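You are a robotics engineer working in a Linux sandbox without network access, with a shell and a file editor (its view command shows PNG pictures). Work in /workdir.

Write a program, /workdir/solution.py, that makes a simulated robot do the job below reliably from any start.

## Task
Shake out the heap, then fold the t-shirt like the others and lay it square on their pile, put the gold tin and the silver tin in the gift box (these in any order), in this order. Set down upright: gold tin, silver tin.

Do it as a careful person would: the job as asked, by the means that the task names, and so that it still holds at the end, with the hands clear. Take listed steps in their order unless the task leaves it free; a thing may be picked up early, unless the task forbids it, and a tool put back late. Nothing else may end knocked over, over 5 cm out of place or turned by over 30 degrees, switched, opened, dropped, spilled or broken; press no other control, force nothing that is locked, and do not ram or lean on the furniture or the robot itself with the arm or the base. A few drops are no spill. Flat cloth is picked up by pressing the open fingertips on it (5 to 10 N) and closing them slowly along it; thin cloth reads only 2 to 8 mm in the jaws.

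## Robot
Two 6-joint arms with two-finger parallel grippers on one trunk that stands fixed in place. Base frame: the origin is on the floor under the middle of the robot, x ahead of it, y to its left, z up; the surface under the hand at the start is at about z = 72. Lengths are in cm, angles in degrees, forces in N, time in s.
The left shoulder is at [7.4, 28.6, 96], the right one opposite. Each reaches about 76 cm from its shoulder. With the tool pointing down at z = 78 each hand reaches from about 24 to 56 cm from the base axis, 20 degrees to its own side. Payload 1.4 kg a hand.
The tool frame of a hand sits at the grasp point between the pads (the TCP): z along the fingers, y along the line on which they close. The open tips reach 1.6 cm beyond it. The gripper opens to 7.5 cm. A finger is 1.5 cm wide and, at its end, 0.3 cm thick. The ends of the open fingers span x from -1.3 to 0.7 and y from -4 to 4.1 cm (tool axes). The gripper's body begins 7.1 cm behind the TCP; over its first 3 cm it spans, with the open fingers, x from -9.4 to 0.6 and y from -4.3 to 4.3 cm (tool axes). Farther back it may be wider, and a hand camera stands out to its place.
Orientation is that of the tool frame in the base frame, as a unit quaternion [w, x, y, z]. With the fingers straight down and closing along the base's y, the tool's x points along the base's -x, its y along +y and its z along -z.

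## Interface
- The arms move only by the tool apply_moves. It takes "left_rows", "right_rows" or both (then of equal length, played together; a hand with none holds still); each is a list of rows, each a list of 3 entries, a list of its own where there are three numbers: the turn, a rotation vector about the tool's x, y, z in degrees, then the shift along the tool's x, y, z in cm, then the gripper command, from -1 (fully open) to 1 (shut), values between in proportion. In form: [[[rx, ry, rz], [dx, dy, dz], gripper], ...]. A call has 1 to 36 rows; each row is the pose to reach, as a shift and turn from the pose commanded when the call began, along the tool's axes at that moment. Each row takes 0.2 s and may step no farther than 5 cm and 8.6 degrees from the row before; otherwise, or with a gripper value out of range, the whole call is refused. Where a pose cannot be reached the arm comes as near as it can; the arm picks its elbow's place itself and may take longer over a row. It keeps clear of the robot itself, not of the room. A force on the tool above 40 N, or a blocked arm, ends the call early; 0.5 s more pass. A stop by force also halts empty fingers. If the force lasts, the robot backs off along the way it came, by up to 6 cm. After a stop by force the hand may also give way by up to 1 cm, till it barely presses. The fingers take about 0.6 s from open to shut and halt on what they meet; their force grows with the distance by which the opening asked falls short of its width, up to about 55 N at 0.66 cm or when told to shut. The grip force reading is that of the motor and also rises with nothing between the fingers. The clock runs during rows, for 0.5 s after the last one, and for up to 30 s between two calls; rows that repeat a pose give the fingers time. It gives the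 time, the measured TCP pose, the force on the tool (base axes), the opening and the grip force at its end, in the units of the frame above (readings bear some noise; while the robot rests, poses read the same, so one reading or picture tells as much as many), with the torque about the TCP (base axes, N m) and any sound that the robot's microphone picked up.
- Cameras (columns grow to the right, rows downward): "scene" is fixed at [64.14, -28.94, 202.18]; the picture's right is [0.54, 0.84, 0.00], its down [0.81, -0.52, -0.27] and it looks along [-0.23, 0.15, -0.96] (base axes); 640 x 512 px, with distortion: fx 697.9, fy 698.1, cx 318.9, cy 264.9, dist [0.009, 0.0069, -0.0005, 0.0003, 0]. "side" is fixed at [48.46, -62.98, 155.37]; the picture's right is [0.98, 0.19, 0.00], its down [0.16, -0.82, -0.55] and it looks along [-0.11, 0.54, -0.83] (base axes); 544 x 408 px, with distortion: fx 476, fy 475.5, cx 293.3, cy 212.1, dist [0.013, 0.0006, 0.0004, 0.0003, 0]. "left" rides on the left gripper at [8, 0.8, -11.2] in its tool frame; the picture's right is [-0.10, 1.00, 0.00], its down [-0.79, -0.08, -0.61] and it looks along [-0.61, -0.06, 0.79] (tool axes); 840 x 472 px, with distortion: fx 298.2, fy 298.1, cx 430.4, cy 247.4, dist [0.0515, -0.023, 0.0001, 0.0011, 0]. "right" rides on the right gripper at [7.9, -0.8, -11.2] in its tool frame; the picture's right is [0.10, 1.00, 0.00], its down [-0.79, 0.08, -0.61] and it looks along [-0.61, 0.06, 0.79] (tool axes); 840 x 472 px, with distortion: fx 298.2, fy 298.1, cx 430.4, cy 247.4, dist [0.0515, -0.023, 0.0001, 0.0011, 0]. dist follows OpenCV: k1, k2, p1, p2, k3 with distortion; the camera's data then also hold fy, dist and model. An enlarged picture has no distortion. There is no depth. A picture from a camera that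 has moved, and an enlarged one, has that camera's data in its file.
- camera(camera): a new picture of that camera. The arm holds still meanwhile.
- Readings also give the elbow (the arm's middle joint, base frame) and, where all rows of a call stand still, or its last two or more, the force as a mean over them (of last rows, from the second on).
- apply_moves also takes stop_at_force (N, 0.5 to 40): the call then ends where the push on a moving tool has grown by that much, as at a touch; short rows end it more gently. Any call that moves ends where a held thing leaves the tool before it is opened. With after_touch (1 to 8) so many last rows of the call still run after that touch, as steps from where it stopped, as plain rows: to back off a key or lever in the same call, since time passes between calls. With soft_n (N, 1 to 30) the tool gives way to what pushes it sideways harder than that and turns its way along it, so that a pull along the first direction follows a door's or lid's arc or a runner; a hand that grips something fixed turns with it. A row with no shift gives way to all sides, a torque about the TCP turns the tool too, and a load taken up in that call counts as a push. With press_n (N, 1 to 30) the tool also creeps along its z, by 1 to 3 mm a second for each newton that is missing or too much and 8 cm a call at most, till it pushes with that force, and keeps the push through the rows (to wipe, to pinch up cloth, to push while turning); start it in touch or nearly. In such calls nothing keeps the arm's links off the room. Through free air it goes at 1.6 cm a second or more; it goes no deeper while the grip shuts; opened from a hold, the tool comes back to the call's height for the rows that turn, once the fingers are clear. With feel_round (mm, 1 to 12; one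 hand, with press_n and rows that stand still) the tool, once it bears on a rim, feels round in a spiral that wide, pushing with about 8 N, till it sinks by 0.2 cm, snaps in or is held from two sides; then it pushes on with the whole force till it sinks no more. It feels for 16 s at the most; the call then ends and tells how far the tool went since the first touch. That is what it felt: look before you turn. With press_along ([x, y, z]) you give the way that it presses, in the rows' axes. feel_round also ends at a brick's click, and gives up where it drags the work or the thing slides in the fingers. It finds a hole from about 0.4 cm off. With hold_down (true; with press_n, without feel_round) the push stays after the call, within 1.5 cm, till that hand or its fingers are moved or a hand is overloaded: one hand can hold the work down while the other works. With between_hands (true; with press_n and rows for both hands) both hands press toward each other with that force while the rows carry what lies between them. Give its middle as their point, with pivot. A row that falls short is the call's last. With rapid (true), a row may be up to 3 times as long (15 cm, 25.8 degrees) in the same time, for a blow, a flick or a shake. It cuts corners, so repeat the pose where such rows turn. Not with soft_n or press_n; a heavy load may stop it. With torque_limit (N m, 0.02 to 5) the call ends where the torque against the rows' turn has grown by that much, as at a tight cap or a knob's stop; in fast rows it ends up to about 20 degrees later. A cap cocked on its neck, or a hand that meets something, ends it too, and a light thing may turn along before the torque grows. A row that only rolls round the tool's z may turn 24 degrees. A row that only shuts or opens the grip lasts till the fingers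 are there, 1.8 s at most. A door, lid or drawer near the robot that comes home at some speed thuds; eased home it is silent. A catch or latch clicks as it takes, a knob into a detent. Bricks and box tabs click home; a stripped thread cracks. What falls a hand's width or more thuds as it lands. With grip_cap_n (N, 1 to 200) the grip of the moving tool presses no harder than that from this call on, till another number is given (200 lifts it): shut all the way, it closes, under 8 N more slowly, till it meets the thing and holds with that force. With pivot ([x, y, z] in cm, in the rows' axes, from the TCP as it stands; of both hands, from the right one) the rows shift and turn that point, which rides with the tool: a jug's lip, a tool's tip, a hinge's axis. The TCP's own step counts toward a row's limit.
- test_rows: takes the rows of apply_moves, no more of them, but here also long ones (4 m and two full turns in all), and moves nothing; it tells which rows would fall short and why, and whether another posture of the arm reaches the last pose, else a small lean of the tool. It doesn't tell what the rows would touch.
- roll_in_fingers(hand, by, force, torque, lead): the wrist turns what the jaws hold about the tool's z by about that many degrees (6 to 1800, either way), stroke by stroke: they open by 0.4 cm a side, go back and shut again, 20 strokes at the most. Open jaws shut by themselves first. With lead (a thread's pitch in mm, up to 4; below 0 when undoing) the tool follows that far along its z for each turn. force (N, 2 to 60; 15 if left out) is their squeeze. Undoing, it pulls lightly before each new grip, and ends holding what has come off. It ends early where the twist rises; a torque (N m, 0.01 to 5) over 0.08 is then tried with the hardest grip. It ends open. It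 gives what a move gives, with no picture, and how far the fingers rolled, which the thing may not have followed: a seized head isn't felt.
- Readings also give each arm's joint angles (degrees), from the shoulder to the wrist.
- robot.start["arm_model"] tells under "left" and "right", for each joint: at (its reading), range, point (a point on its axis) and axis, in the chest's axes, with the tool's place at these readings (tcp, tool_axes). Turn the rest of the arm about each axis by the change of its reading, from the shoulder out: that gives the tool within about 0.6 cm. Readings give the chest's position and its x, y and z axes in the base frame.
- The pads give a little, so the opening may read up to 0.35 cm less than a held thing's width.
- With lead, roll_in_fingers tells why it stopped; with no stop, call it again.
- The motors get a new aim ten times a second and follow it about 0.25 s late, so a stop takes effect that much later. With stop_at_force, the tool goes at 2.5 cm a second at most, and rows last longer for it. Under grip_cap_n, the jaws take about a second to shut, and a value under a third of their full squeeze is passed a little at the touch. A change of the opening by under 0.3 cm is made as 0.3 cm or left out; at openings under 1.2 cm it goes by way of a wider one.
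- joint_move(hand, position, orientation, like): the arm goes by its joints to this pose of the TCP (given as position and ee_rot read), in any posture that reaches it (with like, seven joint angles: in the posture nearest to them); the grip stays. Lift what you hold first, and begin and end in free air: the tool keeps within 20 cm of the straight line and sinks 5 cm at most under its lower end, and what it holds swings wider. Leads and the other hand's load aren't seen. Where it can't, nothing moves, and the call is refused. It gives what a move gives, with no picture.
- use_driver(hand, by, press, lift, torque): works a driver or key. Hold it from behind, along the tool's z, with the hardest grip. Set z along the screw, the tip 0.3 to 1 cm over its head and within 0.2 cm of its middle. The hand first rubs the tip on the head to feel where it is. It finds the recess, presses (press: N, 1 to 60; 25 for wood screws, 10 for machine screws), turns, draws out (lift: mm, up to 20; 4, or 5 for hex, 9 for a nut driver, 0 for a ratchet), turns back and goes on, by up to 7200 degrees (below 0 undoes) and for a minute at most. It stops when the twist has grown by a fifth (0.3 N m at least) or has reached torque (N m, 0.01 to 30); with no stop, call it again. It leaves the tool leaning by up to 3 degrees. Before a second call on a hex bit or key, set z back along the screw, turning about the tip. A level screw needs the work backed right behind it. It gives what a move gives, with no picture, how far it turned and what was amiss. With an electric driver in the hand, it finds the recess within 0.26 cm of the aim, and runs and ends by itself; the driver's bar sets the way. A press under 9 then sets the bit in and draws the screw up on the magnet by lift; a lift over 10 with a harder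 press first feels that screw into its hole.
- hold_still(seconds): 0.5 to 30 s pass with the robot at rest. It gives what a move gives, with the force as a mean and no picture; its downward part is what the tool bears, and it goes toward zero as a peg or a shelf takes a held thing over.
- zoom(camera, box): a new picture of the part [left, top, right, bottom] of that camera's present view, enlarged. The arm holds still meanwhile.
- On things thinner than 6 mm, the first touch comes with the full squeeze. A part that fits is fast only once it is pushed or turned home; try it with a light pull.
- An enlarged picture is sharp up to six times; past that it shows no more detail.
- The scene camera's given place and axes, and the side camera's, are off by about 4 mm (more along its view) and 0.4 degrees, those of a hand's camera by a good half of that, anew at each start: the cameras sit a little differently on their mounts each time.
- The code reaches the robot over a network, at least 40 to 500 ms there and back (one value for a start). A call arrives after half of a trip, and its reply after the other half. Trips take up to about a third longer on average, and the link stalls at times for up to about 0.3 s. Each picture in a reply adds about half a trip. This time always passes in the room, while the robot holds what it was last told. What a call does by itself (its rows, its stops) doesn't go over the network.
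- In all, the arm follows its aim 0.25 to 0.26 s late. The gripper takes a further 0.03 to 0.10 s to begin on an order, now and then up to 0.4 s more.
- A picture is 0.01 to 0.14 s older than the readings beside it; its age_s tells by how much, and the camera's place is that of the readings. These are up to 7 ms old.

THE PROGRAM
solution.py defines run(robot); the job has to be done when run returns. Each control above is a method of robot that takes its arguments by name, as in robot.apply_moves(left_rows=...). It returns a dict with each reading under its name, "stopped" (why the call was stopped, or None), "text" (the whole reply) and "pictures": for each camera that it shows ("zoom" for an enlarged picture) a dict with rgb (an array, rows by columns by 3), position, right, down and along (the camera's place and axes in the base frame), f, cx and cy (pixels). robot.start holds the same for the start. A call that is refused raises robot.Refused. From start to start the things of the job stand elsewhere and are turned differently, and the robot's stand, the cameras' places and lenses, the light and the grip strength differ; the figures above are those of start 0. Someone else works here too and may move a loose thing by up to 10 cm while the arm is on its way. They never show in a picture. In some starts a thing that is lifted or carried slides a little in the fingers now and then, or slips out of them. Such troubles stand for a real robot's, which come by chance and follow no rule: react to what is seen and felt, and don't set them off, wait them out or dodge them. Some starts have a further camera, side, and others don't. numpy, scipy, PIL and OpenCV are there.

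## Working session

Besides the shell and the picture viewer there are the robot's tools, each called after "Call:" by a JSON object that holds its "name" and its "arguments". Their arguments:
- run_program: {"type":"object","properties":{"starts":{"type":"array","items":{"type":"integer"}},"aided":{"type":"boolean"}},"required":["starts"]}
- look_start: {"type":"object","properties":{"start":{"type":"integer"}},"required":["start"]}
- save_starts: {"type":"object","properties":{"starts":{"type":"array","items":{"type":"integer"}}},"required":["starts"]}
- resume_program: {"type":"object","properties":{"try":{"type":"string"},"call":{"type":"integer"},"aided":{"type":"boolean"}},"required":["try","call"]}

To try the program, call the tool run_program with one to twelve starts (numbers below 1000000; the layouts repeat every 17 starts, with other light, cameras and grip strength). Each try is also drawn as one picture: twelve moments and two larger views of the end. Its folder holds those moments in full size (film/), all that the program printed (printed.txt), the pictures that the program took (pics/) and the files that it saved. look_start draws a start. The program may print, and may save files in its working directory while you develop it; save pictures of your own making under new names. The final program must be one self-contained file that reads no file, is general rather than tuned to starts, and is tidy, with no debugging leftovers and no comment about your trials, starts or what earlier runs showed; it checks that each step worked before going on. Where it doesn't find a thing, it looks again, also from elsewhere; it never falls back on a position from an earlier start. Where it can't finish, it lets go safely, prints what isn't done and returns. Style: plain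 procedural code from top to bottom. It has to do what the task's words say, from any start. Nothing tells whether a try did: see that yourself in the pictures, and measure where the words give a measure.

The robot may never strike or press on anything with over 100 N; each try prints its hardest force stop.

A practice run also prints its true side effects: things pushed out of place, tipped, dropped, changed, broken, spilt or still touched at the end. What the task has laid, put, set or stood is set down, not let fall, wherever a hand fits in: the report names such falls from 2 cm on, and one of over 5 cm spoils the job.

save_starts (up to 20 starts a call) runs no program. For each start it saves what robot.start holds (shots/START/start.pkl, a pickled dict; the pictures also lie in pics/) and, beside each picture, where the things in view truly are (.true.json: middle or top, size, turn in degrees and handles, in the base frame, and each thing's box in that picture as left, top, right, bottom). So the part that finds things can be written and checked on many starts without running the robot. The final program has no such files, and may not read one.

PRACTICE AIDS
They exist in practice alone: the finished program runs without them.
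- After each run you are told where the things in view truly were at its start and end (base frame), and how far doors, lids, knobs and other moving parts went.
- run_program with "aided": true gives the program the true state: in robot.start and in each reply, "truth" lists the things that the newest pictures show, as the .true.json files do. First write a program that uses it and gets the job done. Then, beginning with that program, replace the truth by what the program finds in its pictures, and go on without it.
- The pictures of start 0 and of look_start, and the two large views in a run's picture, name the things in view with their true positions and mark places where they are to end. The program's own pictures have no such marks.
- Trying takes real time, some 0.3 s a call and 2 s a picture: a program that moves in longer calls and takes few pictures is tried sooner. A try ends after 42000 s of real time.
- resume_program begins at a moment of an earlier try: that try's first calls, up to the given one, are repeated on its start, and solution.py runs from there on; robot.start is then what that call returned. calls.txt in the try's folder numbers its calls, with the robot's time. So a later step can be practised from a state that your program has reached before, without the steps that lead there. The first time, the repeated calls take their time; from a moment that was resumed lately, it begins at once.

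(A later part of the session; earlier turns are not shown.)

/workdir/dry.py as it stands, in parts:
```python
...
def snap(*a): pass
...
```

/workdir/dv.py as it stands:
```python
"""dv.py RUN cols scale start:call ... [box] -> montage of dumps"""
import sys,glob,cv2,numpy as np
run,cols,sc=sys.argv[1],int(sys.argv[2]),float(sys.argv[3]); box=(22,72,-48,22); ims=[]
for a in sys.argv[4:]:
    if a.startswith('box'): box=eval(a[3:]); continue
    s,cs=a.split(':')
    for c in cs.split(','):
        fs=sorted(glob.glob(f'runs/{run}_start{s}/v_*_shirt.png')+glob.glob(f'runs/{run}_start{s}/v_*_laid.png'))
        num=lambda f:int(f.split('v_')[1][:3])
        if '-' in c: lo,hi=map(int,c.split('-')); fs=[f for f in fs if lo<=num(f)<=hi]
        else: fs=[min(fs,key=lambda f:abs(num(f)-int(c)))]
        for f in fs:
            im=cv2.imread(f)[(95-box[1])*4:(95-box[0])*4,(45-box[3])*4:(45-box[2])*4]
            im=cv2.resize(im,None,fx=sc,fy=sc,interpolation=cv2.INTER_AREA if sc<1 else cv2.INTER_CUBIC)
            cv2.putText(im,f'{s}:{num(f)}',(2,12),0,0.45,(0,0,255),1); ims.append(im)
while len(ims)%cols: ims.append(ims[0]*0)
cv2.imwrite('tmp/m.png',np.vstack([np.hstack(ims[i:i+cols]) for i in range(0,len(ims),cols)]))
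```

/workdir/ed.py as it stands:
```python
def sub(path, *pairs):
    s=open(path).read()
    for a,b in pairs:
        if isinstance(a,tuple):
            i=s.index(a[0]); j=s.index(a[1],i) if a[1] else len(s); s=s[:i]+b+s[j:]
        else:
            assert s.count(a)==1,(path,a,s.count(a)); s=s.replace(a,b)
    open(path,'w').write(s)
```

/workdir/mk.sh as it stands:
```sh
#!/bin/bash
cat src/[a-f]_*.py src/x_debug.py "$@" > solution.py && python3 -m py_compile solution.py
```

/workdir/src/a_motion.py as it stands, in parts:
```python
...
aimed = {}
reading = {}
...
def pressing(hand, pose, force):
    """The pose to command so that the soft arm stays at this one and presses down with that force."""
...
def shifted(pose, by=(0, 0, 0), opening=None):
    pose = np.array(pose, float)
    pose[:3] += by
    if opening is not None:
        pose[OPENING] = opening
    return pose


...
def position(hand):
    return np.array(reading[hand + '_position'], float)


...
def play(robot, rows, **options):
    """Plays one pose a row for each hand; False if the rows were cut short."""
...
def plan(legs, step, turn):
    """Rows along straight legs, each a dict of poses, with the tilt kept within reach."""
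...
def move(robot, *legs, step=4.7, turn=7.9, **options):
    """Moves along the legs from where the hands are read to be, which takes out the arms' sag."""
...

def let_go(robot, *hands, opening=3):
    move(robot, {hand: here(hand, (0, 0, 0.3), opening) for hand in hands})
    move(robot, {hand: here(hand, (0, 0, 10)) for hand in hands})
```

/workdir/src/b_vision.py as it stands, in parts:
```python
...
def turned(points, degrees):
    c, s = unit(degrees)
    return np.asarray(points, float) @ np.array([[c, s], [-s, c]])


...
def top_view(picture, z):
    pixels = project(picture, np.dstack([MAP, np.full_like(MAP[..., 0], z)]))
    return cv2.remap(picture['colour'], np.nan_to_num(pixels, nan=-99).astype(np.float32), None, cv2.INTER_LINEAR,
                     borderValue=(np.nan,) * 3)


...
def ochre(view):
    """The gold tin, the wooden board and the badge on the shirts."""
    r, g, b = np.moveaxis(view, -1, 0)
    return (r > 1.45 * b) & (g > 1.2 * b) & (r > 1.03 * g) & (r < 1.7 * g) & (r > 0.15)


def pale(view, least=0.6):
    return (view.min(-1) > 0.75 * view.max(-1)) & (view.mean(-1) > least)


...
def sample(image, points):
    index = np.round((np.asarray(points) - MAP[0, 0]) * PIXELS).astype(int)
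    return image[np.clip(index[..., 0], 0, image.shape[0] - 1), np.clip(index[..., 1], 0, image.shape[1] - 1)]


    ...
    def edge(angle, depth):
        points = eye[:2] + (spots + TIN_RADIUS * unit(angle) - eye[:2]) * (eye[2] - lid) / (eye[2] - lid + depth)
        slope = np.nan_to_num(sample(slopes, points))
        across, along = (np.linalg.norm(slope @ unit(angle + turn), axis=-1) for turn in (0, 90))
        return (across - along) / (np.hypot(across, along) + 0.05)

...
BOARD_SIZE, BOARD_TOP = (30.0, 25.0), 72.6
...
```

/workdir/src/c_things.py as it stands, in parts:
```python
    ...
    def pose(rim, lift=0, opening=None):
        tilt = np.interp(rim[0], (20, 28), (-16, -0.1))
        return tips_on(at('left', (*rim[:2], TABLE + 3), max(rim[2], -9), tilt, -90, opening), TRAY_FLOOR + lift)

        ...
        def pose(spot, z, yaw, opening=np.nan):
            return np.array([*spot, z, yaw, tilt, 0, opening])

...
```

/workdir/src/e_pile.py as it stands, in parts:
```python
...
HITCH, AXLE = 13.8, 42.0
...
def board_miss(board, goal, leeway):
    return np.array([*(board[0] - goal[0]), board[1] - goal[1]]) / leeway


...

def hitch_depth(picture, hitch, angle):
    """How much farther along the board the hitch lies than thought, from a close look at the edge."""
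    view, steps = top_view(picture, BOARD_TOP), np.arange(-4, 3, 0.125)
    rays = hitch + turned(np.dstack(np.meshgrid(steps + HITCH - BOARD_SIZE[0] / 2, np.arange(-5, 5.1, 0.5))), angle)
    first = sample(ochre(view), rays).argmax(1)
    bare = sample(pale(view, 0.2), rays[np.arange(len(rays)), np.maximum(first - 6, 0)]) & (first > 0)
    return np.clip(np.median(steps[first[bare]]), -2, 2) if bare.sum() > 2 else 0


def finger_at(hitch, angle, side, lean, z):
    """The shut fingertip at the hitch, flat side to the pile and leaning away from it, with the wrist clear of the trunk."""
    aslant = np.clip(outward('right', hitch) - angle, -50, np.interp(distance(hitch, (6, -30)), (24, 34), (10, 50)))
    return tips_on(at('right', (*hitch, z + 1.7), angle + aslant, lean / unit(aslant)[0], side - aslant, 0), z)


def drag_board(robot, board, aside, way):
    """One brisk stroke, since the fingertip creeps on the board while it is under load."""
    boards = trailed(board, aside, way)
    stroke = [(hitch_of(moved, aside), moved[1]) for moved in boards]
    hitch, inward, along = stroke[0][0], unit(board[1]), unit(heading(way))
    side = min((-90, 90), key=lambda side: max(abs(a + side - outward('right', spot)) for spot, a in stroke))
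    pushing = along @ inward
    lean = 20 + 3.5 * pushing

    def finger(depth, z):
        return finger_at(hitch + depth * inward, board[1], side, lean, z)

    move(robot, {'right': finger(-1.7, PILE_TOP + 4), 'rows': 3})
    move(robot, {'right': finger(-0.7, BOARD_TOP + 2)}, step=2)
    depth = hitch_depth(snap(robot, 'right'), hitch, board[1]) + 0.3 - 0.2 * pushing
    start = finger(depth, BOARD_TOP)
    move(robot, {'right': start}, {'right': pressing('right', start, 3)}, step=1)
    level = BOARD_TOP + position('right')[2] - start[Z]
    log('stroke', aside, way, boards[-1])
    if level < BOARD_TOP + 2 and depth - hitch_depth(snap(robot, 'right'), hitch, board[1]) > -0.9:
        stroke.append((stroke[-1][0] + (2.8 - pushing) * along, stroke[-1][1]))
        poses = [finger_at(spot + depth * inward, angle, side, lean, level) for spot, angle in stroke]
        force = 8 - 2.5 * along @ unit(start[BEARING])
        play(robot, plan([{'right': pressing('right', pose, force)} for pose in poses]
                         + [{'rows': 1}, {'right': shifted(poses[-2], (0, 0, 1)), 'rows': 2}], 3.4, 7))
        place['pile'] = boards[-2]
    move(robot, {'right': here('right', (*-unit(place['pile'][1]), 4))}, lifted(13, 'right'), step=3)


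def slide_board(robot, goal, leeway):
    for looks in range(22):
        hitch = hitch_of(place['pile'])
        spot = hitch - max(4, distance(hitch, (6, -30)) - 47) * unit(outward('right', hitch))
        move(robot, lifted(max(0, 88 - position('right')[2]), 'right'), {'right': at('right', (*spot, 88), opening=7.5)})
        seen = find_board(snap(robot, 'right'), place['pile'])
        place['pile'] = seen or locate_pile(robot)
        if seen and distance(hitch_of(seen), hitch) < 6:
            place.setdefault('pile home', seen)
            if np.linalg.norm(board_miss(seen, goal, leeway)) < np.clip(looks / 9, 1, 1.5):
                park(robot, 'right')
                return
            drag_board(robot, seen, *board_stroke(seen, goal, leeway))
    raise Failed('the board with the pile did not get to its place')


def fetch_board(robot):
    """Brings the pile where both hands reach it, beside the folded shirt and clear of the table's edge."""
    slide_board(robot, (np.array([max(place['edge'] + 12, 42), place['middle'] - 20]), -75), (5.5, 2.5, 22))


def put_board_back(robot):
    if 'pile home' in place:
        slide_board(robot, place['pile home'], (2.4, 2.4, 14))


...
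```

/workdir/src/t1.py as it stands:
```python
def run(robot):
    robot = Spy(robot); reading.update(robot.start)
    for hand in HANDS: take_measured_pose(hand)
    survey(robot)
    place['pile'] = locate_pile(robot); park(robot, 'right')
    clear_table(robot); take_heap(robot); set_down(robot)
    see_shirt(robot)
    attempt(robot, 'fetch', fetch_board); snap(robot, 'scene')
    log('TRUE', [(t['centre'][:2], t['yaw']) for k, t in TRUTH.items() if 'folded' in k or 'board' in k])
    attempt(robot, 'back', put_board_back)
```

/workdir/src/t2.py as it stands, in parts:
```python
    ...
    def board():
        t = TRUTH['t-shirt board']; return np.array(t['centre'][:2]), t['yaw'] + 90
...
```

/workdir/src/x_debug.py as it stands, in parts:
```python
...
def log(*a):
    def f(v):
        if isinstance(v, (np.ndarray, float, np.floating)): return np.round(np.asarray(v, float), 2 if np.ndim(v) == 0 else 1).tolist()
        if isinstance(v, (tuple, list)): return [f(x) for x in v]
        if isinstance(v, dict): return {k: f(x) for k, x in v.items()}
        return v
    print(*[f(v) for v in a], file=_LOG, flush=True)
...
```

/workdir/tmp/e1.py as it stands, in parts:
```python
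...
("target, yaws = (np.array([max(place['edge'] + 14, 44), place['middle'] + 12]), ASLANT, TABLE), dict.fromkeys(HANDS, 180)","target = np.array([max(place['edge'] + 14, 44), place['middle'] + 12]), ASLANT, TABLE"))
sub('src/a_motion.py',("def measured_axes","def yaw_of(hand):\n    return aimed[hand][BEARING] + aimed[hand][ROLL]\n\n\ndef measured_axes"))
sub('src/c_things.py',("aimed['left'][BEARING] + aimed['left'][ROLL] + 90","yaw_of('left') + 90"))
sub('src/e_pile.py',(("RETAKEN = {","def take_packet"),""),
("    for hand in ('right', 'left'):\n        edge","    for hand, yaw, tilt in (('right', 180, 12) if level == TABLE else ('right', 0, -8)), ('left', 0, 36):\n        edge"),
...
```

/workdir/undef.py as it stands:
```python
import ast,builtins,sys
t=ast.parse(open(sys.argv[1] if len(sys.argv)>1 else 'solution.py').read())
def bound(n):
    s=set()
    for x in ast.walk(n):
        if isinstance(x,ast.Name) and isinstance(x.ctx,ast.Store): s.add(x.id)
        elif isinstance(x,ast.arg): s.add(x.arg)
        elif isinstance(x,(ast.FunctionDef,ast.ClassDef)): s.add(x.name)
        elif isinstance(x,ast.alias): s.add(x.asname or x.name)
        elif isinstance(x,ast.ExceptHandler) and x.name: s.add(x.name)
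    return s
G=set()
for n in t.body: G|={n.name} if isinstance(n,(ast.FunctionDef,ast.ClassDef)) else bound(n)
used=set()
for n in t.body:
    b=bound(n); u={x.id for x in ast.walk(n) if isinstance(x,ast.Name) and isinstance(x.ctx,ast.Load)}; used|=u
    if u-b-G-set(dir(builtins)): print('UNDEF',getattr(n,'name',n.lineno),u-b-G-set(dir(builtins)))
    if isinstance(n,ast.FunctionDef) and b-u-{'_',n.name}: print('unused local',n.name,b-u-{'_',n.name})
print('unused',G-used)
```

```bash
cd /workdir && python3 - <<'E'
from ed import sub
sub('src/a_motion.py',("def let_go(robot,",'''def touch_down(robot, hand, pose):
    """Lowers the hand straight till it bears on something; gives how far above the pose it is then read to be."""
    move(robot, {hand: pose}, {hand: shifted(pose, (0, 0, -0.4))}, step=1)
    for _ in range(3):
        if position(hand)[2] < aimed[hand][Z] + 0.5 and reading[hand + '_ft_force'][2] < 4:
            play(robot, {hand: [shifted(aimed[hand], (0, 0, -0.6))]})
    return position(hand)[2] - pose[Z]


def let_go(robot,'''))
sub('src/e_pile.py',
(("def hitch_depth","def finger_at"),'''def hitch_depth(picture, hitch, angle, level):
    """How much farther along the board the hitch lies than thought, from a close look at the edge."""
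    view, steps = top_view(picture, level), np.arange(-4, 3, 0.125)
    rays = hitch + turned(np.dstack(np.meshgrid(steps + HITCH - BOARD_SIZE[0] / 2, np.arange(-5, 5.1, 0.5))), angle)
    first = sample(ochre(view), rays).argmax(1)
    bare = sample(pale(view, 0.2), rays[np.arange(len(rays)), np.maximum(first - 6, 0)]) & (first > 0)
    return np.clip(np.median(steps[first[bare]]), -2.5, 2.5) if bare.sum() > 2 else None


'''),
(("    depth = hitch_depth(snap","        stroke.append"),'''    seen = hitch_depth(snap(robot, 'right'), hitch, board[1], BOARD_TOP) or 0
    level = BOARD_TOP + touch_down(robot, 'right', finger(seen, BOARD_TOP))
    closer = hitch_depth(snap(robot, 'right'), hitch, board[1], level + 0.3)
    depth = (seen if closer is None else closer) + 0.3 - 0.2 * pushing
    log('stroke', aside, way, boards[-1], seen, closer, level)
    if level < BOARD_TOP + 2:
'''),
("        play(robot, plan([{'right': pressing(","        play(robot, plan([{'right': finger(depth, level + up), 'rows': 2} for up in (1, 0)]\n                         + [{'right': pressing("),
("            if np.linalg.norm(board_miss(seen, goal, leeway)) < np.clip(looks / 9, 1, 1.5):","            *off, askew = board_miss(seen, goal, leeway)\n            if max(math.hypot(*off), abs(askew)) < np.clip(looks / 9, 1, 1.3):"),
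("(5.5, 2.5, 22)","(6, 2.8, 20)"),("(2.4, 2.4, 14)","(2.8, 2.8, 18)"))
E
./mk.sh src/t1.py; python3 undef.py; cat bd.sh
```

```text
unused local pressing {'wrist'}
UNDEF drag_board {'start'}
unused {'resume', 'X', 'Y'}
#!/bin/bash
# bd.sh RUN starts : board poses and strokes
r=$1; shift
for s in "$@"; do echo -n "== $s: "; grep -E '^(board|stroke|TROUBLE.*board)|passed its limit|robot.s body' runs/${r}_start$s/log.txt | sed -E 's/^board \[\[[^]]*\], [^]]*\] //; s/^stroke (\S+) (\[[^]]*\]).*\], ([^]]*)\]/<\1 \2 \3>/; s/.*passed its limit.*/STOP/; s/.*robot.s body.*/BODY/; s/[][,]//g; s/\.[0-9]+//g' | paste -sd'|' | sed 's/|</</g; s/>|/>/g'; done
```

```bash
cd /workdir && sed -i 's/unit(start\[BEARING\])/unit(poses[0][BEARING])/' src/e_pile.py; for d in runs/048_start*; do echo $d pinches $(grep -c 'measure_misfit' $d/log.txt) misses $(( $(grep -c 'let_go<pinch' $d/log.txt) / 2 )); done; cat ev.sh
```

```text
runs/048_start0 pinches 14 misses 2
runs/048_start10 pinches 22 misses 0
runs/048_start11 pinches 31 misses 2
runs/048_start12 pinches 11 misses 0
runs/048_start13 pinches 30 misses 0
runs/048_start15 pinches 10 misses 0
runs/048_start4 pinches 27 misses 3
runs/048_start7 pinches 31 misses 0
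runs/048_start8 pinches 31 misses 1
runs/048_start9 pinches 12 misses 0
#!/bin/bash
# ev.sh RUN starts... : one line of events per start
r=$1; shift
for s in "$@"; do echo -n "== $s: "; awk '/^[0-9]+ /{n=$1} /^(strip|LAID|collar|TROUBLE|swap|HALF|hem [0-9]|PACKET|HELD|ONPILE)/{print n, $0}' runs/${r}_start$s/log.txt | tr -d "',[]" | sed -E 's/([0-9])\.[0-9]+/\1/g; s/held //; s/tip //; s/strip/st/; s/LAID/L/; s/TROUBLE/!!/; s/the //g' | cut -c1-70 | paste -sd'|' | cut -c1-${W:-900}; done
```

```bash
cd /workdir && ./mk.sh; python3 undef.py; python3 dry.py | grep -E 'CLEAR|REACH|Error'; cp -r src old/src_050
```

```text
unused local pressing {'wrist'}
unused {'X', 'Y', 'resume'}
```

Call:
{"name": "run_program", "arguments": {"starts": [4,35,36,37,39,40,41,42,43,44], "aided": true}}

```text
start 4: the program ran to its end; ended at 470 s after 233 calls; force stops 0; side effects: promo tee is still touched; picture: runs/050_start4/film.png
truly, at the start (base frame, cm): teal promo t-shirt middle [48.8, -46.1, 75.5], its own corners (two of the hem, then the upper outer ends) [[54.9, -43.7, 72.1], [49.8, -48.4, 72.1], [38.0, -45.1, 72.1], [46.4, -42.2, 72.1]], the middle of its top edge [47.3, -44.0, 79.7], 17% lying open; gold tin middle [34.5, -4.6, 75.3], turned -98.0 degrees; gift box top [47.4, -10.1, 72.8], turned -98.0 degrees; silver tin middle [33.5, -11.9, 75.3], turned -98.0 degrees; barcode reader clear key middle [31.6, 18.8, 76.3], slid to -0.0 (shut 0.0, open 0.2); barcode reader power key middle [33.0, 21.2, 76.3], slid to -0.0 (shut 0.0, open 0.2); barcode reader middle [34.0, 19.0, 74.2], turned -30.0 degrees; gift tray middle [41.4, -9.3, 72.5], turned -98.0 degrees; gift box middle [47.4, -10.1, 74.9], turned -98.0 degrees
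truly, at the end (base frame, cm): teal promo t-shirt middle [50.7, -20.8, 109.8], its own corners (two of the hem, then the upper outer ends) [[50.3, -40.6, 89.1], [51.7, -7.4, 86.2], [49.2, 3.6, 121.4], [49.8, -37.5, 124.9]], the middle of its top edge [51.1, -20.8, 111.1], 12% lying open; gold tin middle [62.0, 17.8, 75.3], turned -91.0 degrees; gift box top [75.5, 13.8, 72.8], turned -91.0 degrees; silver tin middle [61.9, 10.4, 75.3], turned -91.0 degrees
truly, parts that move: barcode reader clear key slides from 0 (shut) to 2 (open) mm: -0 at the start, -0 to -0 on the way, -0 at the end; barcode reader power key slides from 0 (shut) to 2 (open) mm: -0 at the start, -0 to -0 on the way, -0 at the end
TIME

start 35: the program ran to its end; ended at 506 s after 254 calls; force stops 0; side effects: promo tee is still touched; picture: runs/050_start35/film.png
truly, at the start (base frame, cm): teal promo t-shirt middle [45.2, -38.9, 75.5], its own corners (two of the hem, then the upper outer ends) [[39.1, -41.4, 72.1], [44.2, -36.6, 72.1], [56.0, -39.9, 72.1], [47.5, -42.8, 72.1]], the middle of its top edge [46.7, -41.1, 79.6], 17% lying open; gold tin middle [34.0, 5.5, 75.3], turned -102.0 degrees; gift box top [46.5, -1.0, 72.8], turned -102.0 degrees; silver tin middle [32.5, -1.8, 75.3], turned -102.0 degrees; gift tray middle [40.6, 0.3, 72.5], turned -102.0 degrees; gift box middle [46.5, -1.0, 74.9], turned -102.0 degrees; barcode reader clear key middle [31.6, 28.8, 76.3], slid to -0.0 (shut 0.0, open 0.2); barcode reader middle [34.0, 29.0, 74.2], turned -30.0 degrees; barcode reader power key middle [33.0, 31.2, 76.3], slid to -0.0 (shut 0.0, open 0.2)
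truly, at the end (base frame, cm): teal promo t-shirt middle [48.5, -8.9, 106.7], its own corners (two of the hem, then the upper outer ends) [[50.0, -29.4, 99.6], [50.2, -30.3, 109.6], [54.7, 1.7, 113.5], [41.1, -7.8, 86.3]], the middle of its top edge [47.3, 9.9, 106.4], 22% lying open; gold tin middle [64.7, 35.4, 75.3], turned -94.0 degrees; silver tin middle [64.2, 28.1, 75.3], turned -94.0 degrees
truly, parts that move: barcode reader clear key slides from 0 (shut) to 2 (open) mm: -0 at the start, -0 to -0 on the way, -0 at the end; barcode reader power key slides from 0 (shut) to 2 (open) mm: -0 at the start, -0 to -0 on the way, -0 at the end
TIME

start 36: the program ran to its end; ended at 537 s after 280 calls; force stops 0; side effects: promo tee is still touched; picture: runs/050_start36/film.png
truly, at the start (base frame, cm): teal promo t-shirt middle [46.3, -32.1, 75.6], its own corners (two of the hem, then the upper outer ends) [[45.9, -39.5, 72.2], [44.2, -30.9, 74.0], [56.4, -30.6, 72.1], [38.6, -37.5, 72.1]], the middle of its top edge [51.1, -22.8, 72.3], 17% lying open; gold tin middle [34.3, 10.2, 75.3], turned -102.0 degrees; gift box top [46.7, 3.7, 72.8], turned -102.0 degrees; silver tin middle [32.7, 3.0, 75.3], turned -102.0 degrees; barcode reader clear key middle [31.6, 33.8, 76.3], slid to -0.0 (shut 0.0, open 0.2); barcode reader power key middle [33.0, 36.2, 76.3], slid to -0.0 (shut 0.0, open 0.2); barcode reader middle [34.0, 34.0, 74.2], turned -30.0 degrees; gift tray middle [40.9, 5.0, 72.5], turned -102.0 degrees; gift box middle [46.7, 3.7, 74.9], turned -102.0 degrees
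truly, at the end (base frame, cm): teal promo t-shirt middle [42.0, -2.0, 73.7], its own corners (two of the hem, then the upper outer ends) [[28.1, -6.6, 72.2], [53.7, -23.8, 72.2], [54.4, -2.5, 75.1], [30.6, 11.9, 76.0]], the middle of its top edge [40.3, 4.0, 74.7], 37% lying open; gold tin middle [66.1, 39.2, 75.3], turned -94.0 degrees; gift box top [79.3, 34.6, 72.8], turned -94.0 degrees; silver tin middle [65.6, 31.8, 75.3], turned -94.0 degrees; barcode reader clear key middle [31.6, 33.8, 76.3], slid to -0.0 (shut 0.0, open 0.2); barcode reader middle [34.0, 34.0, 74.2], turned -30.0 degrees; barcode reader power key middle [33.0, 36.2, 76.3], slid to -0.0 (shut 0.0, open 0.2); gift tray middle [73.3, 35.0, 72.5], turned -94.0 degrees; strawberry wafer pack middle [52.0, 48.5, 73.1], turned -86.0 degrees; gift box middle [79.3, 34.6, 74.9], turned -94.0 degrees
truly, parts that move: barcode reader clear key slides from 0 (shut) to 2 (open) mm: -0 at the start, -0 to -0 on the way, -0 at the end; barcode reader power key slides from 0 (shut) to 2 (open) mm: -0 at the start, -0 to -0 on the way, -0 at the end
TIME

start 37: the program ran to its end; ended at 532 s after 253 calls; force stops 0; side effects: none; picture: runs/050_start37/film.png
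truly, at the start (base frame, cm): teal promo t-shirt middle [45.2, -33.9, 75.5], its own corners (two of the hem, then the upper outer ends) [[39.1, -36.4, 72.1], [44.2, -31.6, 72.1], [56.0, -34.9, 72.1], [47.5, -37.8, 72.1]], the middle of its top edge [46.7, -36.1, 79.6], 17% lying open; gold tin middle [33.2, 9.6, 75.3], turned -88.0 degrees; gift box top [46.8, 6.4, 72.8], turned -88.0 degrees; silver tin middle [33.4, 2.2, 75.3], turned -88.0 degrees; gift tray middle [40.8, 6.2, 72.5], turned -88.0 degrees; gift box middle [46.8, 6.4, 74.9], turned -88.0 degrees; barcode reader clear key middle [31.6, 33.8, 76.3], slid to -0.0 (shut 0.0, open 0.2); barcode reader middle [34.0, 34.0, 74.2], turned -30.0 degrees; barcode reader power key middle [33.0, 36.2, 76.3], slid to -0.0 (shut 0.0, open 0.2)
truly, at the end (base frame, cm): teal promo t-shirt middle [42.0, -13.1, 73.4], its own corners (two of the hem, then the upper outer ends) [[40.3, -13.5, 75.2], [43.7, -41.8, 73.0], [34.7, -13.9, 72.1], [50.5, -2.8, 72.1]], the middle of its top edge [38.5, 3.7, 72.2], 43% lying open; gold tin middle [65.8, 39.5, 75.3], turned -91.0 degrees; silver tin middle [65.6, 32.1, 75.3], turned -91.0 degrees; barcode reader power key middle [33.0, 36.2, 76.3], slid to -0.0 (shut 0.0, open 0.2); barcode reader clear key middle [31.6, 33.8, 76.3], slid to -0.0 (shut 0.0, open 0.2); folded teal t-shirt middle [42.0, -69.1, 75.7], turned -97.0 degrees; folded teal t-shirt middle [41.5, -69.0, 77.8], turned -98.0 degrees; folded teal t-shirt middle [41.4, -69.8, 73.6], turned -100.0 degrees; t-shirt board middle [41.5, -69.1, 72.3], turned -98.0 degrees; barcode reader middle [34.0, 34.0, 74.2], turned -30.0 degrees; strawberry wafer pack middle [52.0, 48.5, 73.1], turned -86.0 degrees
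truly, parts that move: barcode reader clear key slides from 0 (shut) to 2 (open) mm: -0 at the start, -0 to -0 on the way, -0 at the end; barcode reader power key slides from 0 (shut) to 2 (open) mm: -0 at the start, -0 to -0 on the way, -0 at the end
TIME

start 39: the program ran to its end; ended at 560 s after 295 calls; force stops 0; side effects: promo tee is still touched; picture: runs/050_start39/film.png
truly, at the start (base frame, cm): teal promo t-shirt middle [50.2, -28.9, 75.5], its own corners (two of the hem, then the upper outer ends) [[44.1, -31.4, 72.1], [49.2, -26.6, 72.1], [61.0, -29.9, 72.1], [52.5, -32.8, 72.1]], the middle of its top edge [51.7, -31.1, 79.6], 17% lying open; gold tin middle [39.6, 11.5, 75.3], turned -79.0 degrees; gift box top [53.5, 10.4, 72.8], turned -79.0 degrees; silver tin middle [41.0, 4.3, 75.3], turned -79.0 degrees; barcode reader clear key middle [36.6, 38.8, 76.3], slid to -0.0 (shut 0.0, open 0.2); barcode reader power key middle [38.0, 41.2, 76.3], slid to -0.0 (shut 0.0, open 0.2); barcode reader middle [39.0, 39.0, 74.2], turned -30.0 degrees; gift tray middle [47.6, 9.3, 72.5], turned -79.0 degrees; strawberry wafer pack middle [57.0, 53.5, 73.1], turned -86.0 degrees; gift box middle [53.5, 10.4, 74.9], turned -79.0 degrees
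truly, at the end (base frame, cm): teal promo t-shirt middle [47.0, -7.5, 72.8], its own corners (two of the hem, then the upper outer ends) [[42.3, -28.6, 72.2], [30.6, 2.4, 72.2], [36.1, 13.3, 72.6], [48.6, -29.3, 72.9]], the middle of its top edge [35.1, -10.0, 72.6], 48% lying open; gold tin middle [65.4, 35.4, 75.3], turned -88.0 degrees; gift box top [79.0, 32.2, 72.8], turned -88.0 degrees; silver tin middle [65.6, 28.0, 75.3], turned -88.0 degrees; barcode reader middle [39.0, 39.0, 74.2], turned -30.0 degrees; gift tray middle [73.0, 32.0, 72.5], turned -88.0 degrees; barcode reader clear key middle [36.6, 38.8, 76.3], slid to -0.0 (shut 0.0, open 0.2); barcode reader power key middle [38.0, 41.2, 76.3], slid to -0.0 (shut 0.0, open 0.2); gift box middle [79.0, 32.2, 74.9], turned -88.0 degrees; folded teal t-shirt middle [52.7, -64.3, 75.7], turned -69.0 degrees; folded teal t-shirt middle [52.3, -65.0, 77.8], turned -70.0 degrees; t-shirt board middle [52.3, -65.0, 72.3], turned -70.0 degrees; folded teal t-shirt middle [52.4, -64.8, 73.6], turned -71.0 degrees; strawberry wafer pack middle [57.0, 53.5, 73.1], turned -86.0 degrees
truly, parts that move: barcode reader clear key slides from 0 (shut) to 2 (open) mm: -0 at the start, -0 to -0 on the way, -0 at the end; barcode reader power key slides from 0 (shut) to 2 (open) mm: -0 at the start, -0 to -0 on the way, -0 at the end; left full carton flap turns from 0 (shut) to 190 (open) degrees: 243 at the start, 243 to 243 on the way, 243 at the end
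TIME

start 40: the program ran to its end; ended at 492 s after 245 calls; force stops 0; side effects: gift tray was pushed out of place; promo tee is still touched; picture: runs/050_start40/film.png
truly, at the start (base frame, cm): teal promo t-shirt middle [52.7, -37.9, 75.6], its own corners (two of the hem, then the upper outer ends) [[53.1, -30.6, 72.3], [54.8, -39.1, 74.0], [42.6, -39.5, 72.1], [60.4, -32.5, 72.1]], the middle of its top edge [47.9, -47.2, 72.3], 16% lying open; gold tin middle [36.8, 6.5, 75.3], turned -94.0 degrees; gift box top [50.0, 1.8, 72.8], turned -94.0 degrees; silver tin middle [36.3, -0.9, 75.3], turned -94.0 degrees; gift tray middle [44.1, 2.3, 72.5], turned -94.0 degrees; barcode reader clear key middle [36.6, 28.8, 76.3], slid to -0.0 (shut 0.0, open 0.2); gift box middle [50.0, 1.8, 74.9], turned -94.0 degrees; barcode reader power key middle [38.0, 31.2, 76.3], slid to -0.0 (shut 0.0, open 0.2); barcode reader middle [39.0, 29.0, 74.2], turned -30.0 degrees
truly, at the end (base frame, cm): teal promo t-shirt middle [44.5, -8.9, 73.6], its own corners (two of the hem, then the upper outer ends) [[41.1, -21.9, 73.8], [38.0, -14.3, 72.1], [33.0, 12.4, 72.8], [56.2, -2.6, 74.5]], the middle of its top edge [40.7, -10.2, 73.4], 34% lying open; gold tin middle [66.9, 26.7, 75.3], turned -94.0 degrees; gift box top [80.1, 22.0, 72.8], turned -94.0 degrees; silver tin middle [66.3, 19.3, 75.3], turned -94.0 degrees; barcode reader middle [39.0, 29.0, 74.2], turned -30.0 degrees; barcode reader power key middle [38.0, 31.2, 76.3], slid to -0.0 (shut 0.0, open 0.2); gift tray middle [74.1, 22.4, 72.5], turned -94.0 degrees; gift box middle [80.1, 22.0, 74.9], turned -94.0 degrees; strawberry wafer pack middle [57.0, 43.5, 73.1],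 turned -86.0 degrees
truly, parts that move: barcode reader clear key slides from 0 (shut) to 2 (open) mm: -0 at the start, -0 to -0 on the way, -0 at the end; barcode reader power key slides from 0 (shut) to 2 (open) mm: -0 at the start, -0 to -0 on the way, -0 at the end
TIME

start 41: the program ran to its end; ended at 555 s after 282 calls; force stops 0; side effects: single strawberry was pushed out of place; promo tee is still touched; picture: runs/050_start41/film.png
truly, at the start (base frame, cm): teal promo t-shirt middle [51.3, -42.1, 75.6], its own corners (two of the hem, then the upper outer ends) [[50.9, -49.5, 72.3], [49.2, -40.9, 74.0], [61.4, -40.6, 72.1], [43.6, -47.5, 72.1]], the middle of its top edge [56.1, -32.8, 72.3], 17% lying open; gold tin middle [41.4, -0.6, 75.3], turned -110.0 degrees; gift box top [52.9, -8.7, 72.8], turned -110.0 degrees; silver tin middle [38.9, -7.6, 75.3], turned -110.0 degrees; barcode reader clear key middle [36.6, 23.8, 76.3], slid to -0.0 (shut 0.0, open 0.2); gift tray middle [47.2, -6.6, 72.5], turned -110.0 degrees; barcode reader power key middle [38.0, 26.2, 76.3], slid to -0.0 (shut 0.0, open 0.2); barcode reader middle [39.0, 24.0, 74.2], turned -30.0 degrees; gift box middle [52.9, -8.7, 74.9], turned -110.0 degrees
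truly, at the end (base frame, cm): teal promo t-shirt middle [46.5, -7.6, 73.0], its own corners (two of the hem, then the upper outer ends) [[43.1, -27.7, 72.2], [29.9, 4.0, 72.6], [39.9, 15.4, 72.5], [52.3, -32.3, 72.1]], the middle of its top edge [34.0, -11.3, 72.3], 51% lying open; silver tin middle [67.7, 26.5, 75.3], turned -87.0 degrees; barcode reader middle [39.2, 24.5, 74.2], turned -26.0 degrees; barcode reader clear key middle [36.7, 24.1, 76.3], slid to -0.0 (shut 0.0, open 0.2); barcode reader power key middle [37.9, 26.7, 76.3], slid to -0.0 (shut 0.0, open 0.2); gift tray middle [75.0, 30.4, 72.5], turned -88.0 degrees; gift box middle [81.0, 31.2, 74.9], turned -86.0 degrees; strawberry wafer pack middle [57.6, 46.3, 73.1], turned -82.0 degrees
truly, parts that move: barcode reader clear key slides from 0 (shut) to 2 (open) mm: -0 at the start, -0 to -0 on the way, -0 at the end; barcode reader power key slides from 0 (shut) to 2 (open) mm: -0 at the start, -0 to -0 on the way, -0 at the end
TIME

start 42: the program ran to its end; ended at 554 s after 244 calls; force stops 0; side effects: gift tray was pushed out of place; promo tee is still touched; picture: runs/050_start42/film.png
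truly, at the start (base frame, cm): teal promo t-shirt middle [52.7, -47.9, 75.6], its own corners (two of the hem, then the upper outer ends) [[53.1, -40.6, 72.3], [54.8, -49.1, 74.0], [42.6, -49.5, 72.1], [60.4, -42.5, 72.1]], the middle of its top edge [47.9, -57.2, 72.3], 16% lying open; gold tin middle [37.7, -3.2, 75.3], turned -84.0 degrees; gift box top [51.5, -5.5, 72.8], turned -84.0 degrees; silver tin middle [38.5, -10.6, 75.3], turned -84.0 degrees; barcode reader clear key middle [36.6, 18.8, 76.3], slid to -0.0 (shut 0.0, open 0.2); gift tray middle [45.5, -6.1, 72.5], turned -84.0 degrees; barcode reader power key middle [38.0, 21.2, 76.3], slid to -0.0 (shut 0.0, open 0.2); barcode reader middle [39.0, 19.0, 74.2], turned -30.0 degrees; gift box middle [51.5, -5.5, 74.9], turned -84.0 degrees
truly, at the end (base frame, cm): teal promo t-shirt middle [48.4, -11.8, 72.8], its own corners (two of the hem, then the upper outer ends) [[43.6, -29.3, 72.2], [34.8, 1.5, 72.6], [36.7, 2.5, 74.4], [55.5, -34.8, 72.7]], the middle of its top edge [36.1, -16.1, 72.2], 48% lying open; gold tin middle [64.7, 17.6, 75.3], turned -95.0 degrees; gift box top [77.8, 12.9, 72.8], turned -95.0 degrees; silver tin middle [64.1, 10.3, 75.3], turned -95.0 degrees; barcode reader middle [39.0, 19.0, 74.2], turned -30.0 degrees; gift tray middle [71.9, 13.4, 72.5], turned -95.0 degrees; barcode reader clear key middle [36.6, 18.8, 76.3], slid to -0.0 (shut 0.0, open 0.2); barcode reader power key middle [38.0, 21.2, 76.3], slid to -0.0 (shut 0.0, open 0.2); gift box middle [77.8, 12.9, 74.9], turned -95.0 degrees; strawberry wafer pack middle [57.0, 33.5, 73.1], turned -86.0 degrees; folded teal t-shirt middle [46.0, -79.8, 77.8], turned -92.0 degrees; folded teal t-shirt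 middle [46.4, -79.3, 75.7], turned -90.0 degrees; folded teal t-shirt middle [45.8, -80.2, 73.6], turned -93.0 degrees
truly, parts that move: barcode reader clear key slides from 0 (shut) to 2 (open) mm: -0 at the start, -0 to -0 on the way, -0 at the end; barcode reader power key slides from 0 (shut) to 2 (open) mm: -0 at the start, -0 to -0 on the way, -0 at the end
TIME

start 43: the program ran to its end; ended at 505 s after 263 calls; force stops 0; side effects: gift tray was pushed out of place; promo tee is still touched; picture: runs/050_start43/film.png
truly, at the start (base frame, cm): teal promo t-shirt middle [40.2, -33.9, 75.5], its own corners (two of the hem, then the upper outer ends) [[34.1, -36.4, 72.1], [39.2, -31.6, 72.1], [51.0, -34.9, 72.1], [42.5, -37.8, 72.1]], the middle of its top edge [41.7, -36.1, 79.6], 17% lying open; gold tin middle [27.5, 11.6, 75.3], turned -81.0 degrees; gift box top [41.5, 10.0, 72.8], turned -81.0 degrees; silver tin middle [28.7, 4.3, 75.3], turned -81.0 degrees; barcode reader power key middle [28.0, 36.2, 76.3], slid to -0.0 (shut 0.0, open 0.2); barcode reader clear key middle [26.6, 33.8, 76.3], slid to -0.0 (shut 0.0, open 0.2); barcode reader middle [29.0, 34.0, 74.2], turned -30.0 degrees; strawberry wafer pack middle [47.0, 48.5, 73.1], turned -86.0 degrees; gift box middle [41.5, 10.0, 74.9], turned -81.0 degrees; gift tray middle [35.5, 9.1, 72.5], turned -81.0 degrees
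truly, at the end (base frame, cm): teal promo t-shirt middle [42.0, -18.0, 73.6], its own corners (two of the hem, then the upper outer ends) [[49.5, 5.3, 72.5], [50.4, -4.0, 72.2], [40.1, -30.6, 72.1], [46.9, -17.3, 72.5]], the middle of its top edge [42.9, -40.4, 75.4], 38% lying open; gold tin middle [65.9, 39.7, 75.3], turned -91.0 degrees; gift box top [79.4, 35.9, 72.8], turned -91.0 degrees; silver tin middle [65.9, 32.3, 75.3], turned -91.0 degrees; folded teal t-shirt middle [42.4, -69.0, 75.7], turned -110.0 degrees; folded teal t-shirt middle [41.8, -69.1, 77.8], turned -111.0 degrees; folded teal t-shirt middle [41.6, -69.2, 73.6], turned -113.0 degrees; t-shirt board middle [41.8, -69.2, 72.3], turned -111.0 degrees; barcode reader middle [29.0, 34.0, 74.2], turned -30.0 degrees; barcode reader clear key middle [26.6, 33.8, 76.3], slid to -0.0 (shut 0.0, open 0.2); barcode reader power key middle [28.0, 36.2, 76.3], slid to -0.0 (shut 0.0, open 0.2); strawberry wafer pack middle [47.0, 48.5, 73.1], turned -86.0 degrees; gift tray middle [73.4, 36.0, 72.5], turned -91.0 degrees
truly, parts that move: barcode reader power key slides from 0 (shut) to 2 (open) mm: -0 at the start, -0 to -0 on the way, -0 at the end; barcode reader clear key slides from 0 (shut) to 2 (open) mm: -0 at the start, -0 to -0 on the way, -0 at the end
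TIME

start 44: the program ran to its end; ended at 529 s after 283 calls; force stops 0; side effects: promo tee is still touched; picture: runs/050_start44/film.png
truly, at the start (base frame, cm): teal promo t-shirt middle [52.7, -37.9, 75.6], its own corners (two of the hem, then the upper outer ends) [[53.1, -30.6, 72.3], [54.8, -39.1, 74.0], [42.6, -39.5, 72.1], [60.4, -32.5, 72.1]], the middle of its top edge [47.9, -47.2, 72.3], 16% lying open; gold tin middle [37.2, 4.4, 75.3], turned -83.0 degrees; gift box top [51.1, 2.5, 72.8], turned -83.0 degrees; silver tin middle [38.1, -2.9, 75.3], turned -83.0 degrees; barcode reader power key middle [38.0, 31.2, 76.3], slid to -0.0 (shut 0.0, open 0.2); barcode reader clear key middle [36.6, 28.8, 76.3], slid to -0.0 (shut 0.0, open 0.2); barcode reader middle [39.0, 29.0, 74.2], turned -30.0 degrees; strawberry wafer pack middle [57.0, 43.5, 73.1], turned -86.0 degrees; gift tray middle [45.1, 1.7, 72.5], turned -83.0 degrees; gift box middle [51.1, 2.5, 74.9], turned -83.0 degrees
truly, at the end (base frame, cm): teal promo t-shirt middle [44.5, -14.1, 74.3], its own corners (two of the hem, then the upper outer ends) [[29.1, -13.0, 72.2], [55.8, -28.7, 72.2], [53.4, -0.6, 72.1], [33.3, -20.5, 80.0]], the middle of its top edge [44.0, -12.3, 74.4], 31% lying open; gold tin middle [66.1, 26.5, 75.3], turned -91.0 degrees; gift box top [79.5, 22.6, 72.8], turned -91.0 degrees; silver tin middle [66.0, 19.1, 75.3], turned -91.0 degrees; gift tray middle [73.6, 22.7, 72.5], turned -91.0 degrees; gift box middle [79.5, 22.6, 74.9], turned -91.0 degrees; barcode reader middle [39.0, 29.0, 74.2], turned -30.0 degrees; barcode reader clear key middle [36.6, 28.8, 76.3], slid to -0.0 (shut 0.0, open 0.2); barcode reader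 power key middle [38.0, 31.2, 76.3], slid to -0.0 (shut 0.0, open 0.2)
truly, parts that move: barcode reader power key slides from 0 (shut) to 2 (open) mm: -0 at the start, -0 to -0 on the way, -0 at the end; barcode reader clear key slides from 0 (shut) to 2 (open) mm: -0 at the start, -0 to -0 on the way, -0 at the end
TIME
```

```bash
cd /workdir; W=1500 ./ev.sh 050 4 35 36 37 39 40 41 42 43 44
```

```text
== 4: 36 st 24 H0:12 S3:6|47 st 44 S3:3 H1:1|61 L 52 H1:3 S3:3|76 L 41 S2:10 S3:3|82 swap S2:5|89 swap S3:2|100 L 39 S3:3 S2:2|106 swap S3:3|113 swap S2:4|125 L 43 S2:1 S3:4|131 swap S2:6|138 swap S3:5|148 L 36 S3:8 S2:6|154 swap H0:10|161 swap S2:2|165 !! hem was not found|174 st 39 S3:8 S2:1|185 st 48 S2:2 H0:6|197 L 49 H0:6 S2:1|214 L 50 S3:4 S2:1|220 swap S3:4|227 swap S2:1
== 35: 32 st 27 S2:18 H0:0|42 st 49 H0:2 S2:4|53 L 51 S2:2 H0:2|70 L 50 S2:2 S3:3|75 swap S2:4|82 swap S3:0|94 L 48 S3:3 S2:3|99 swap S3:3|105 swap S2:5|116 L 42 S2:6 S3:4|121 swap S2:5|127 swap S3:4|138 L 44 S3:3 S2:5|143 swap S3:6|150 swap S2:8|154 !! hem was not found|162 st 42 S3:3 H1:1|172 st 46 H1:2 S3:13|183 L 47 S2:15 H1:2|200 L 51 S3:4 H1:2|215 L 42 S3:3 S2:11|220 swap S3:3|227 swap S2:14|237 L 38 S2:10 S3:3
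== 36: 32 st 27 H1:9 S2:1|42 st 46 S2:1 S3:0|53 L 48 S3:2 S2:2|58 swap S3:0|65 swap S2:1|78 L 50 S2:2 S3:2|83 swap S2:1|90 swap S3:7|103 L 48 S3:1 S2:2|108 swap S3:3|115 swap S2:2|128 L 47 S2:0 S3:2|133 swap S2:1|140 swap S3:4|144 !! hem was not found|152 st 51 S2:2 H0:0|162 st 46 H0:2 S3:14|173 L 44 S3:18 H0:2|189 L 53 S2:3 H0:2|205 L 50 S2:3 S3:2|210 swap S2:3|217 swap S3:1|230 L 52 S3:1 S2:2|235 swap S3:1|242 swap S2:1|255 L 48 S2:4 S3:3|260 swap S2:1|267 swap S3:6|279 L 42 S3:3 S2:2
== 37: 37 st 31 S2:14 H0:0|48 st 48 H0:3 S2:3|60 L 52 S2:3 H0:3|77 L 50 S2:3 S3:3|83 swap S2:3|90 swap S3:1|103 L 47 S3:2 S2:2|109 swap S3:2|116 swap S2:2|129 L 46 S2:4 S3:2|135 swap S2:3|142 swap S3:3|154 L 42 S3:3 S2:2|160 swap S3:2|167 swap S2:3|171 !! hem was not found|180 st 47 S3:1 H1:5|191 st 46 H1:4 S3:3|203 L 51 S3:3 H1:4|218 L 39 S3:4 H0:3|234 L 54 S3:4 H1:3|243 !! a move was cut short|252 st 50 H1:3 S3:14
== 39: 35 st 41 S2:9 H0:0|51 st 44 H0:6 S2:7|62 L 44 S3:18 H0:10|85 L 47 S3:1 H0:11|102 L 52 S3:1 S2:3|107 swap S3:1|114 swap S2:1|128 L 52 S2:2 S3:3|146 L 32 H1:3 H0:2|146 collar 59 -10 0|150 hem 59 35 -9 184 {left: 61 -10 right: 58 -10}|156 HALF 40 -7 179 35 24 24 23|168 HALF 56 -7 12 34 22 23 24|186 !! chest does not lie flat|196 st 48 S3:13 H1:1|206 st 51 H1:3 S3:1|217 L 53 S3:2 H1:2|234 L 52 S3:2 S2:2|239 swap S3:1|246 swap S2:1|260 L 52 S2:2 S3:3|277 L 32 H1:3 H0:2|277 collar 58 -11 0|281 hem 58 34 -11 183 {left: 60 -11 right: 58 -11}|287 HALF 39 -9 174 35 24 23 22
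== 40: 32 st 31 S2:12 S3:1|43 st 47 S3:2 S2:1|55 L 50 S2:2 S3:2|60 swap S2:1|67 swap S3:1|80 L 48 S3:2 S2:2|85 swap S3:1|92 swap S2:5|104 L 44 S2:2 S3:4|109 swap S2:5|116 swap S3:4|128 L 42 S3:3 S2:3|133 swap S3:5|140 swap S2:1|144 !! hem was not found|153 st 43 S3:4 H1:1|164 st 45 S2:1 S3:3|176 L 48 S3:2 S2:1|192 L 48 S3:6 S2:1|198 !! shirt is not where it was seen|204 st 47 S2:1 S3:2|215 st 46 S3:2 H1:0|227 L 48 H1:2 S3:2|244 L 48 S2:2 S3:2
== 41: 37 st 24 H1:9 S2:3|48 st 47 S2:3 S3:1|59 L 47 S3:2 S2:3|65 swap S3:1|72 swap S2:0|86 L 51 S2:3 S3:2|104 L 32 H1:5 H0:3|104 collar 55 -10 5|108 hem 55 32 -9 182 {left: 56 -10 right: 55 -10}|115 HALF 35 -8 179 34 24 22 21|128 HALF 56 -4 19 35 21 23 24|147 !! chest does not lie flat|159 st 46 S3:10 H1:2|170 st 46 H1:3 S3:2|182 L 51 S3:2 H1:2|199 L 53 S3:2 S2:3|205 swap S3:1|212 swap S2:1|232 L 50 S2:7 S3:3|250 L 32 H1:3 H0:3|250 collar 57 -10 5|254 hem 57 33 -10 181 {left: 57 -10 right: 56 -10}|261 HALF 36 -9 176 33 23 23 21|274 HALF 56 -5 20 32 22 24 23
== 42: 34 st 33 S2:12 S3:2|44 st 45 S3:2 S2:3|55 L 48 S2:3 S3:2|60 swap S2:2|67 swap S3:1|79 L 48 S3:3 S2:2|84 swap S3:1|91 swap S2:1|103 L 47 S2:3 S3:2|120 L 32 H1:2 H0:3|120 collar 58 -20 0|124 hem 58 34 -21 177 {left: 59 -20 right: 60 -20}|130 HALF 38 -22 181 32 22 23 22|142 HALF 57 -13 16 34 22 24 22|160 !! chest does not lie flat|170 st 27 H0:8 S2:11|180 st 32 S2:12 S3:8|190 st 41 S3:5 S2:1|201 L 45 S2:3 S3:5|218 L 32 H1:2 H0:3|218 collar 59 -18 0|222 hem 59 35 -18 178 {left: 60 -18 right: 61 -18}|228 HALF 39 -20 181 34 22 23 22|240 HALF 57 -11 18 34 22 24 22
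== 43: 32 st 39 S2:8 H0:1|42 st 43 H0:2 S2:2|52 st 44 S2:5 H0:1|64 L 48 H0:2 S2:5|81 L 48 S3:2 S2:5|86 swap S3:1|93 swap S2:7|105 L 44 S2:7 S3:3|122 L 50 S2:7 H0:2|137 L 40 S3:2 H0:2|145 !! hem was not found|153 st 38 S2:7 S3:0|163 st 42 S3:2 H0:10|173 st 39 H1:11 S3:1|186 L 47 S3:2 H1:12|201 L 38 S3:2 H0:3|218 L 53 S2:10 H0:3|233 L 40 S2:9 H1:1|241 !! hem was not found|249 st 46 H1:1 S2:8|259 st 47 S2:12 H0:7
== 44: 32 st 30 S2:12 S3:2|42 st 48 S3:2 S2:2|54 L 51 S2:2 S3:2|59 swap S2:2|66 swap S3:4|79 L 47 S3:3 S2:2|84 swap S3:2|91 swap S2:7|103 L 43 S2:4 S3:3|119 L 44 H1:12 S3:3|135 L 44 H1:12 S2:3|153 L 53 S3:3 S2:3|158 swap S3:3|165 swap S2:2|179 L 53 S2:3 S3:4|184 swap S2:3|191 swap S3:2|195 !! hem was not found|203 st 48 S2:3 S3:2|213 st 51 S3:1 H1:2|224 L 52 H1:1 S3:1|242 L 51 S2:3 S3:1|247 swap S2:1|254 swap S3:3|267 L 48 S3:2 S2:2|272 swap S3:2|279 swap S2:3
```

```bash
cd /workdir && python3 dv.py 050 6 1.0 'box(20,75,-45,25)' 35:70 36:78,128,205 37:77 40:55 42:55 44:54,242 39:128 41:86 42:103  35:94 36:53,103 37:103 39:102 40:80 41:59 42:79 43:81 44:79,153 4:214
```

```text
(no output)
```

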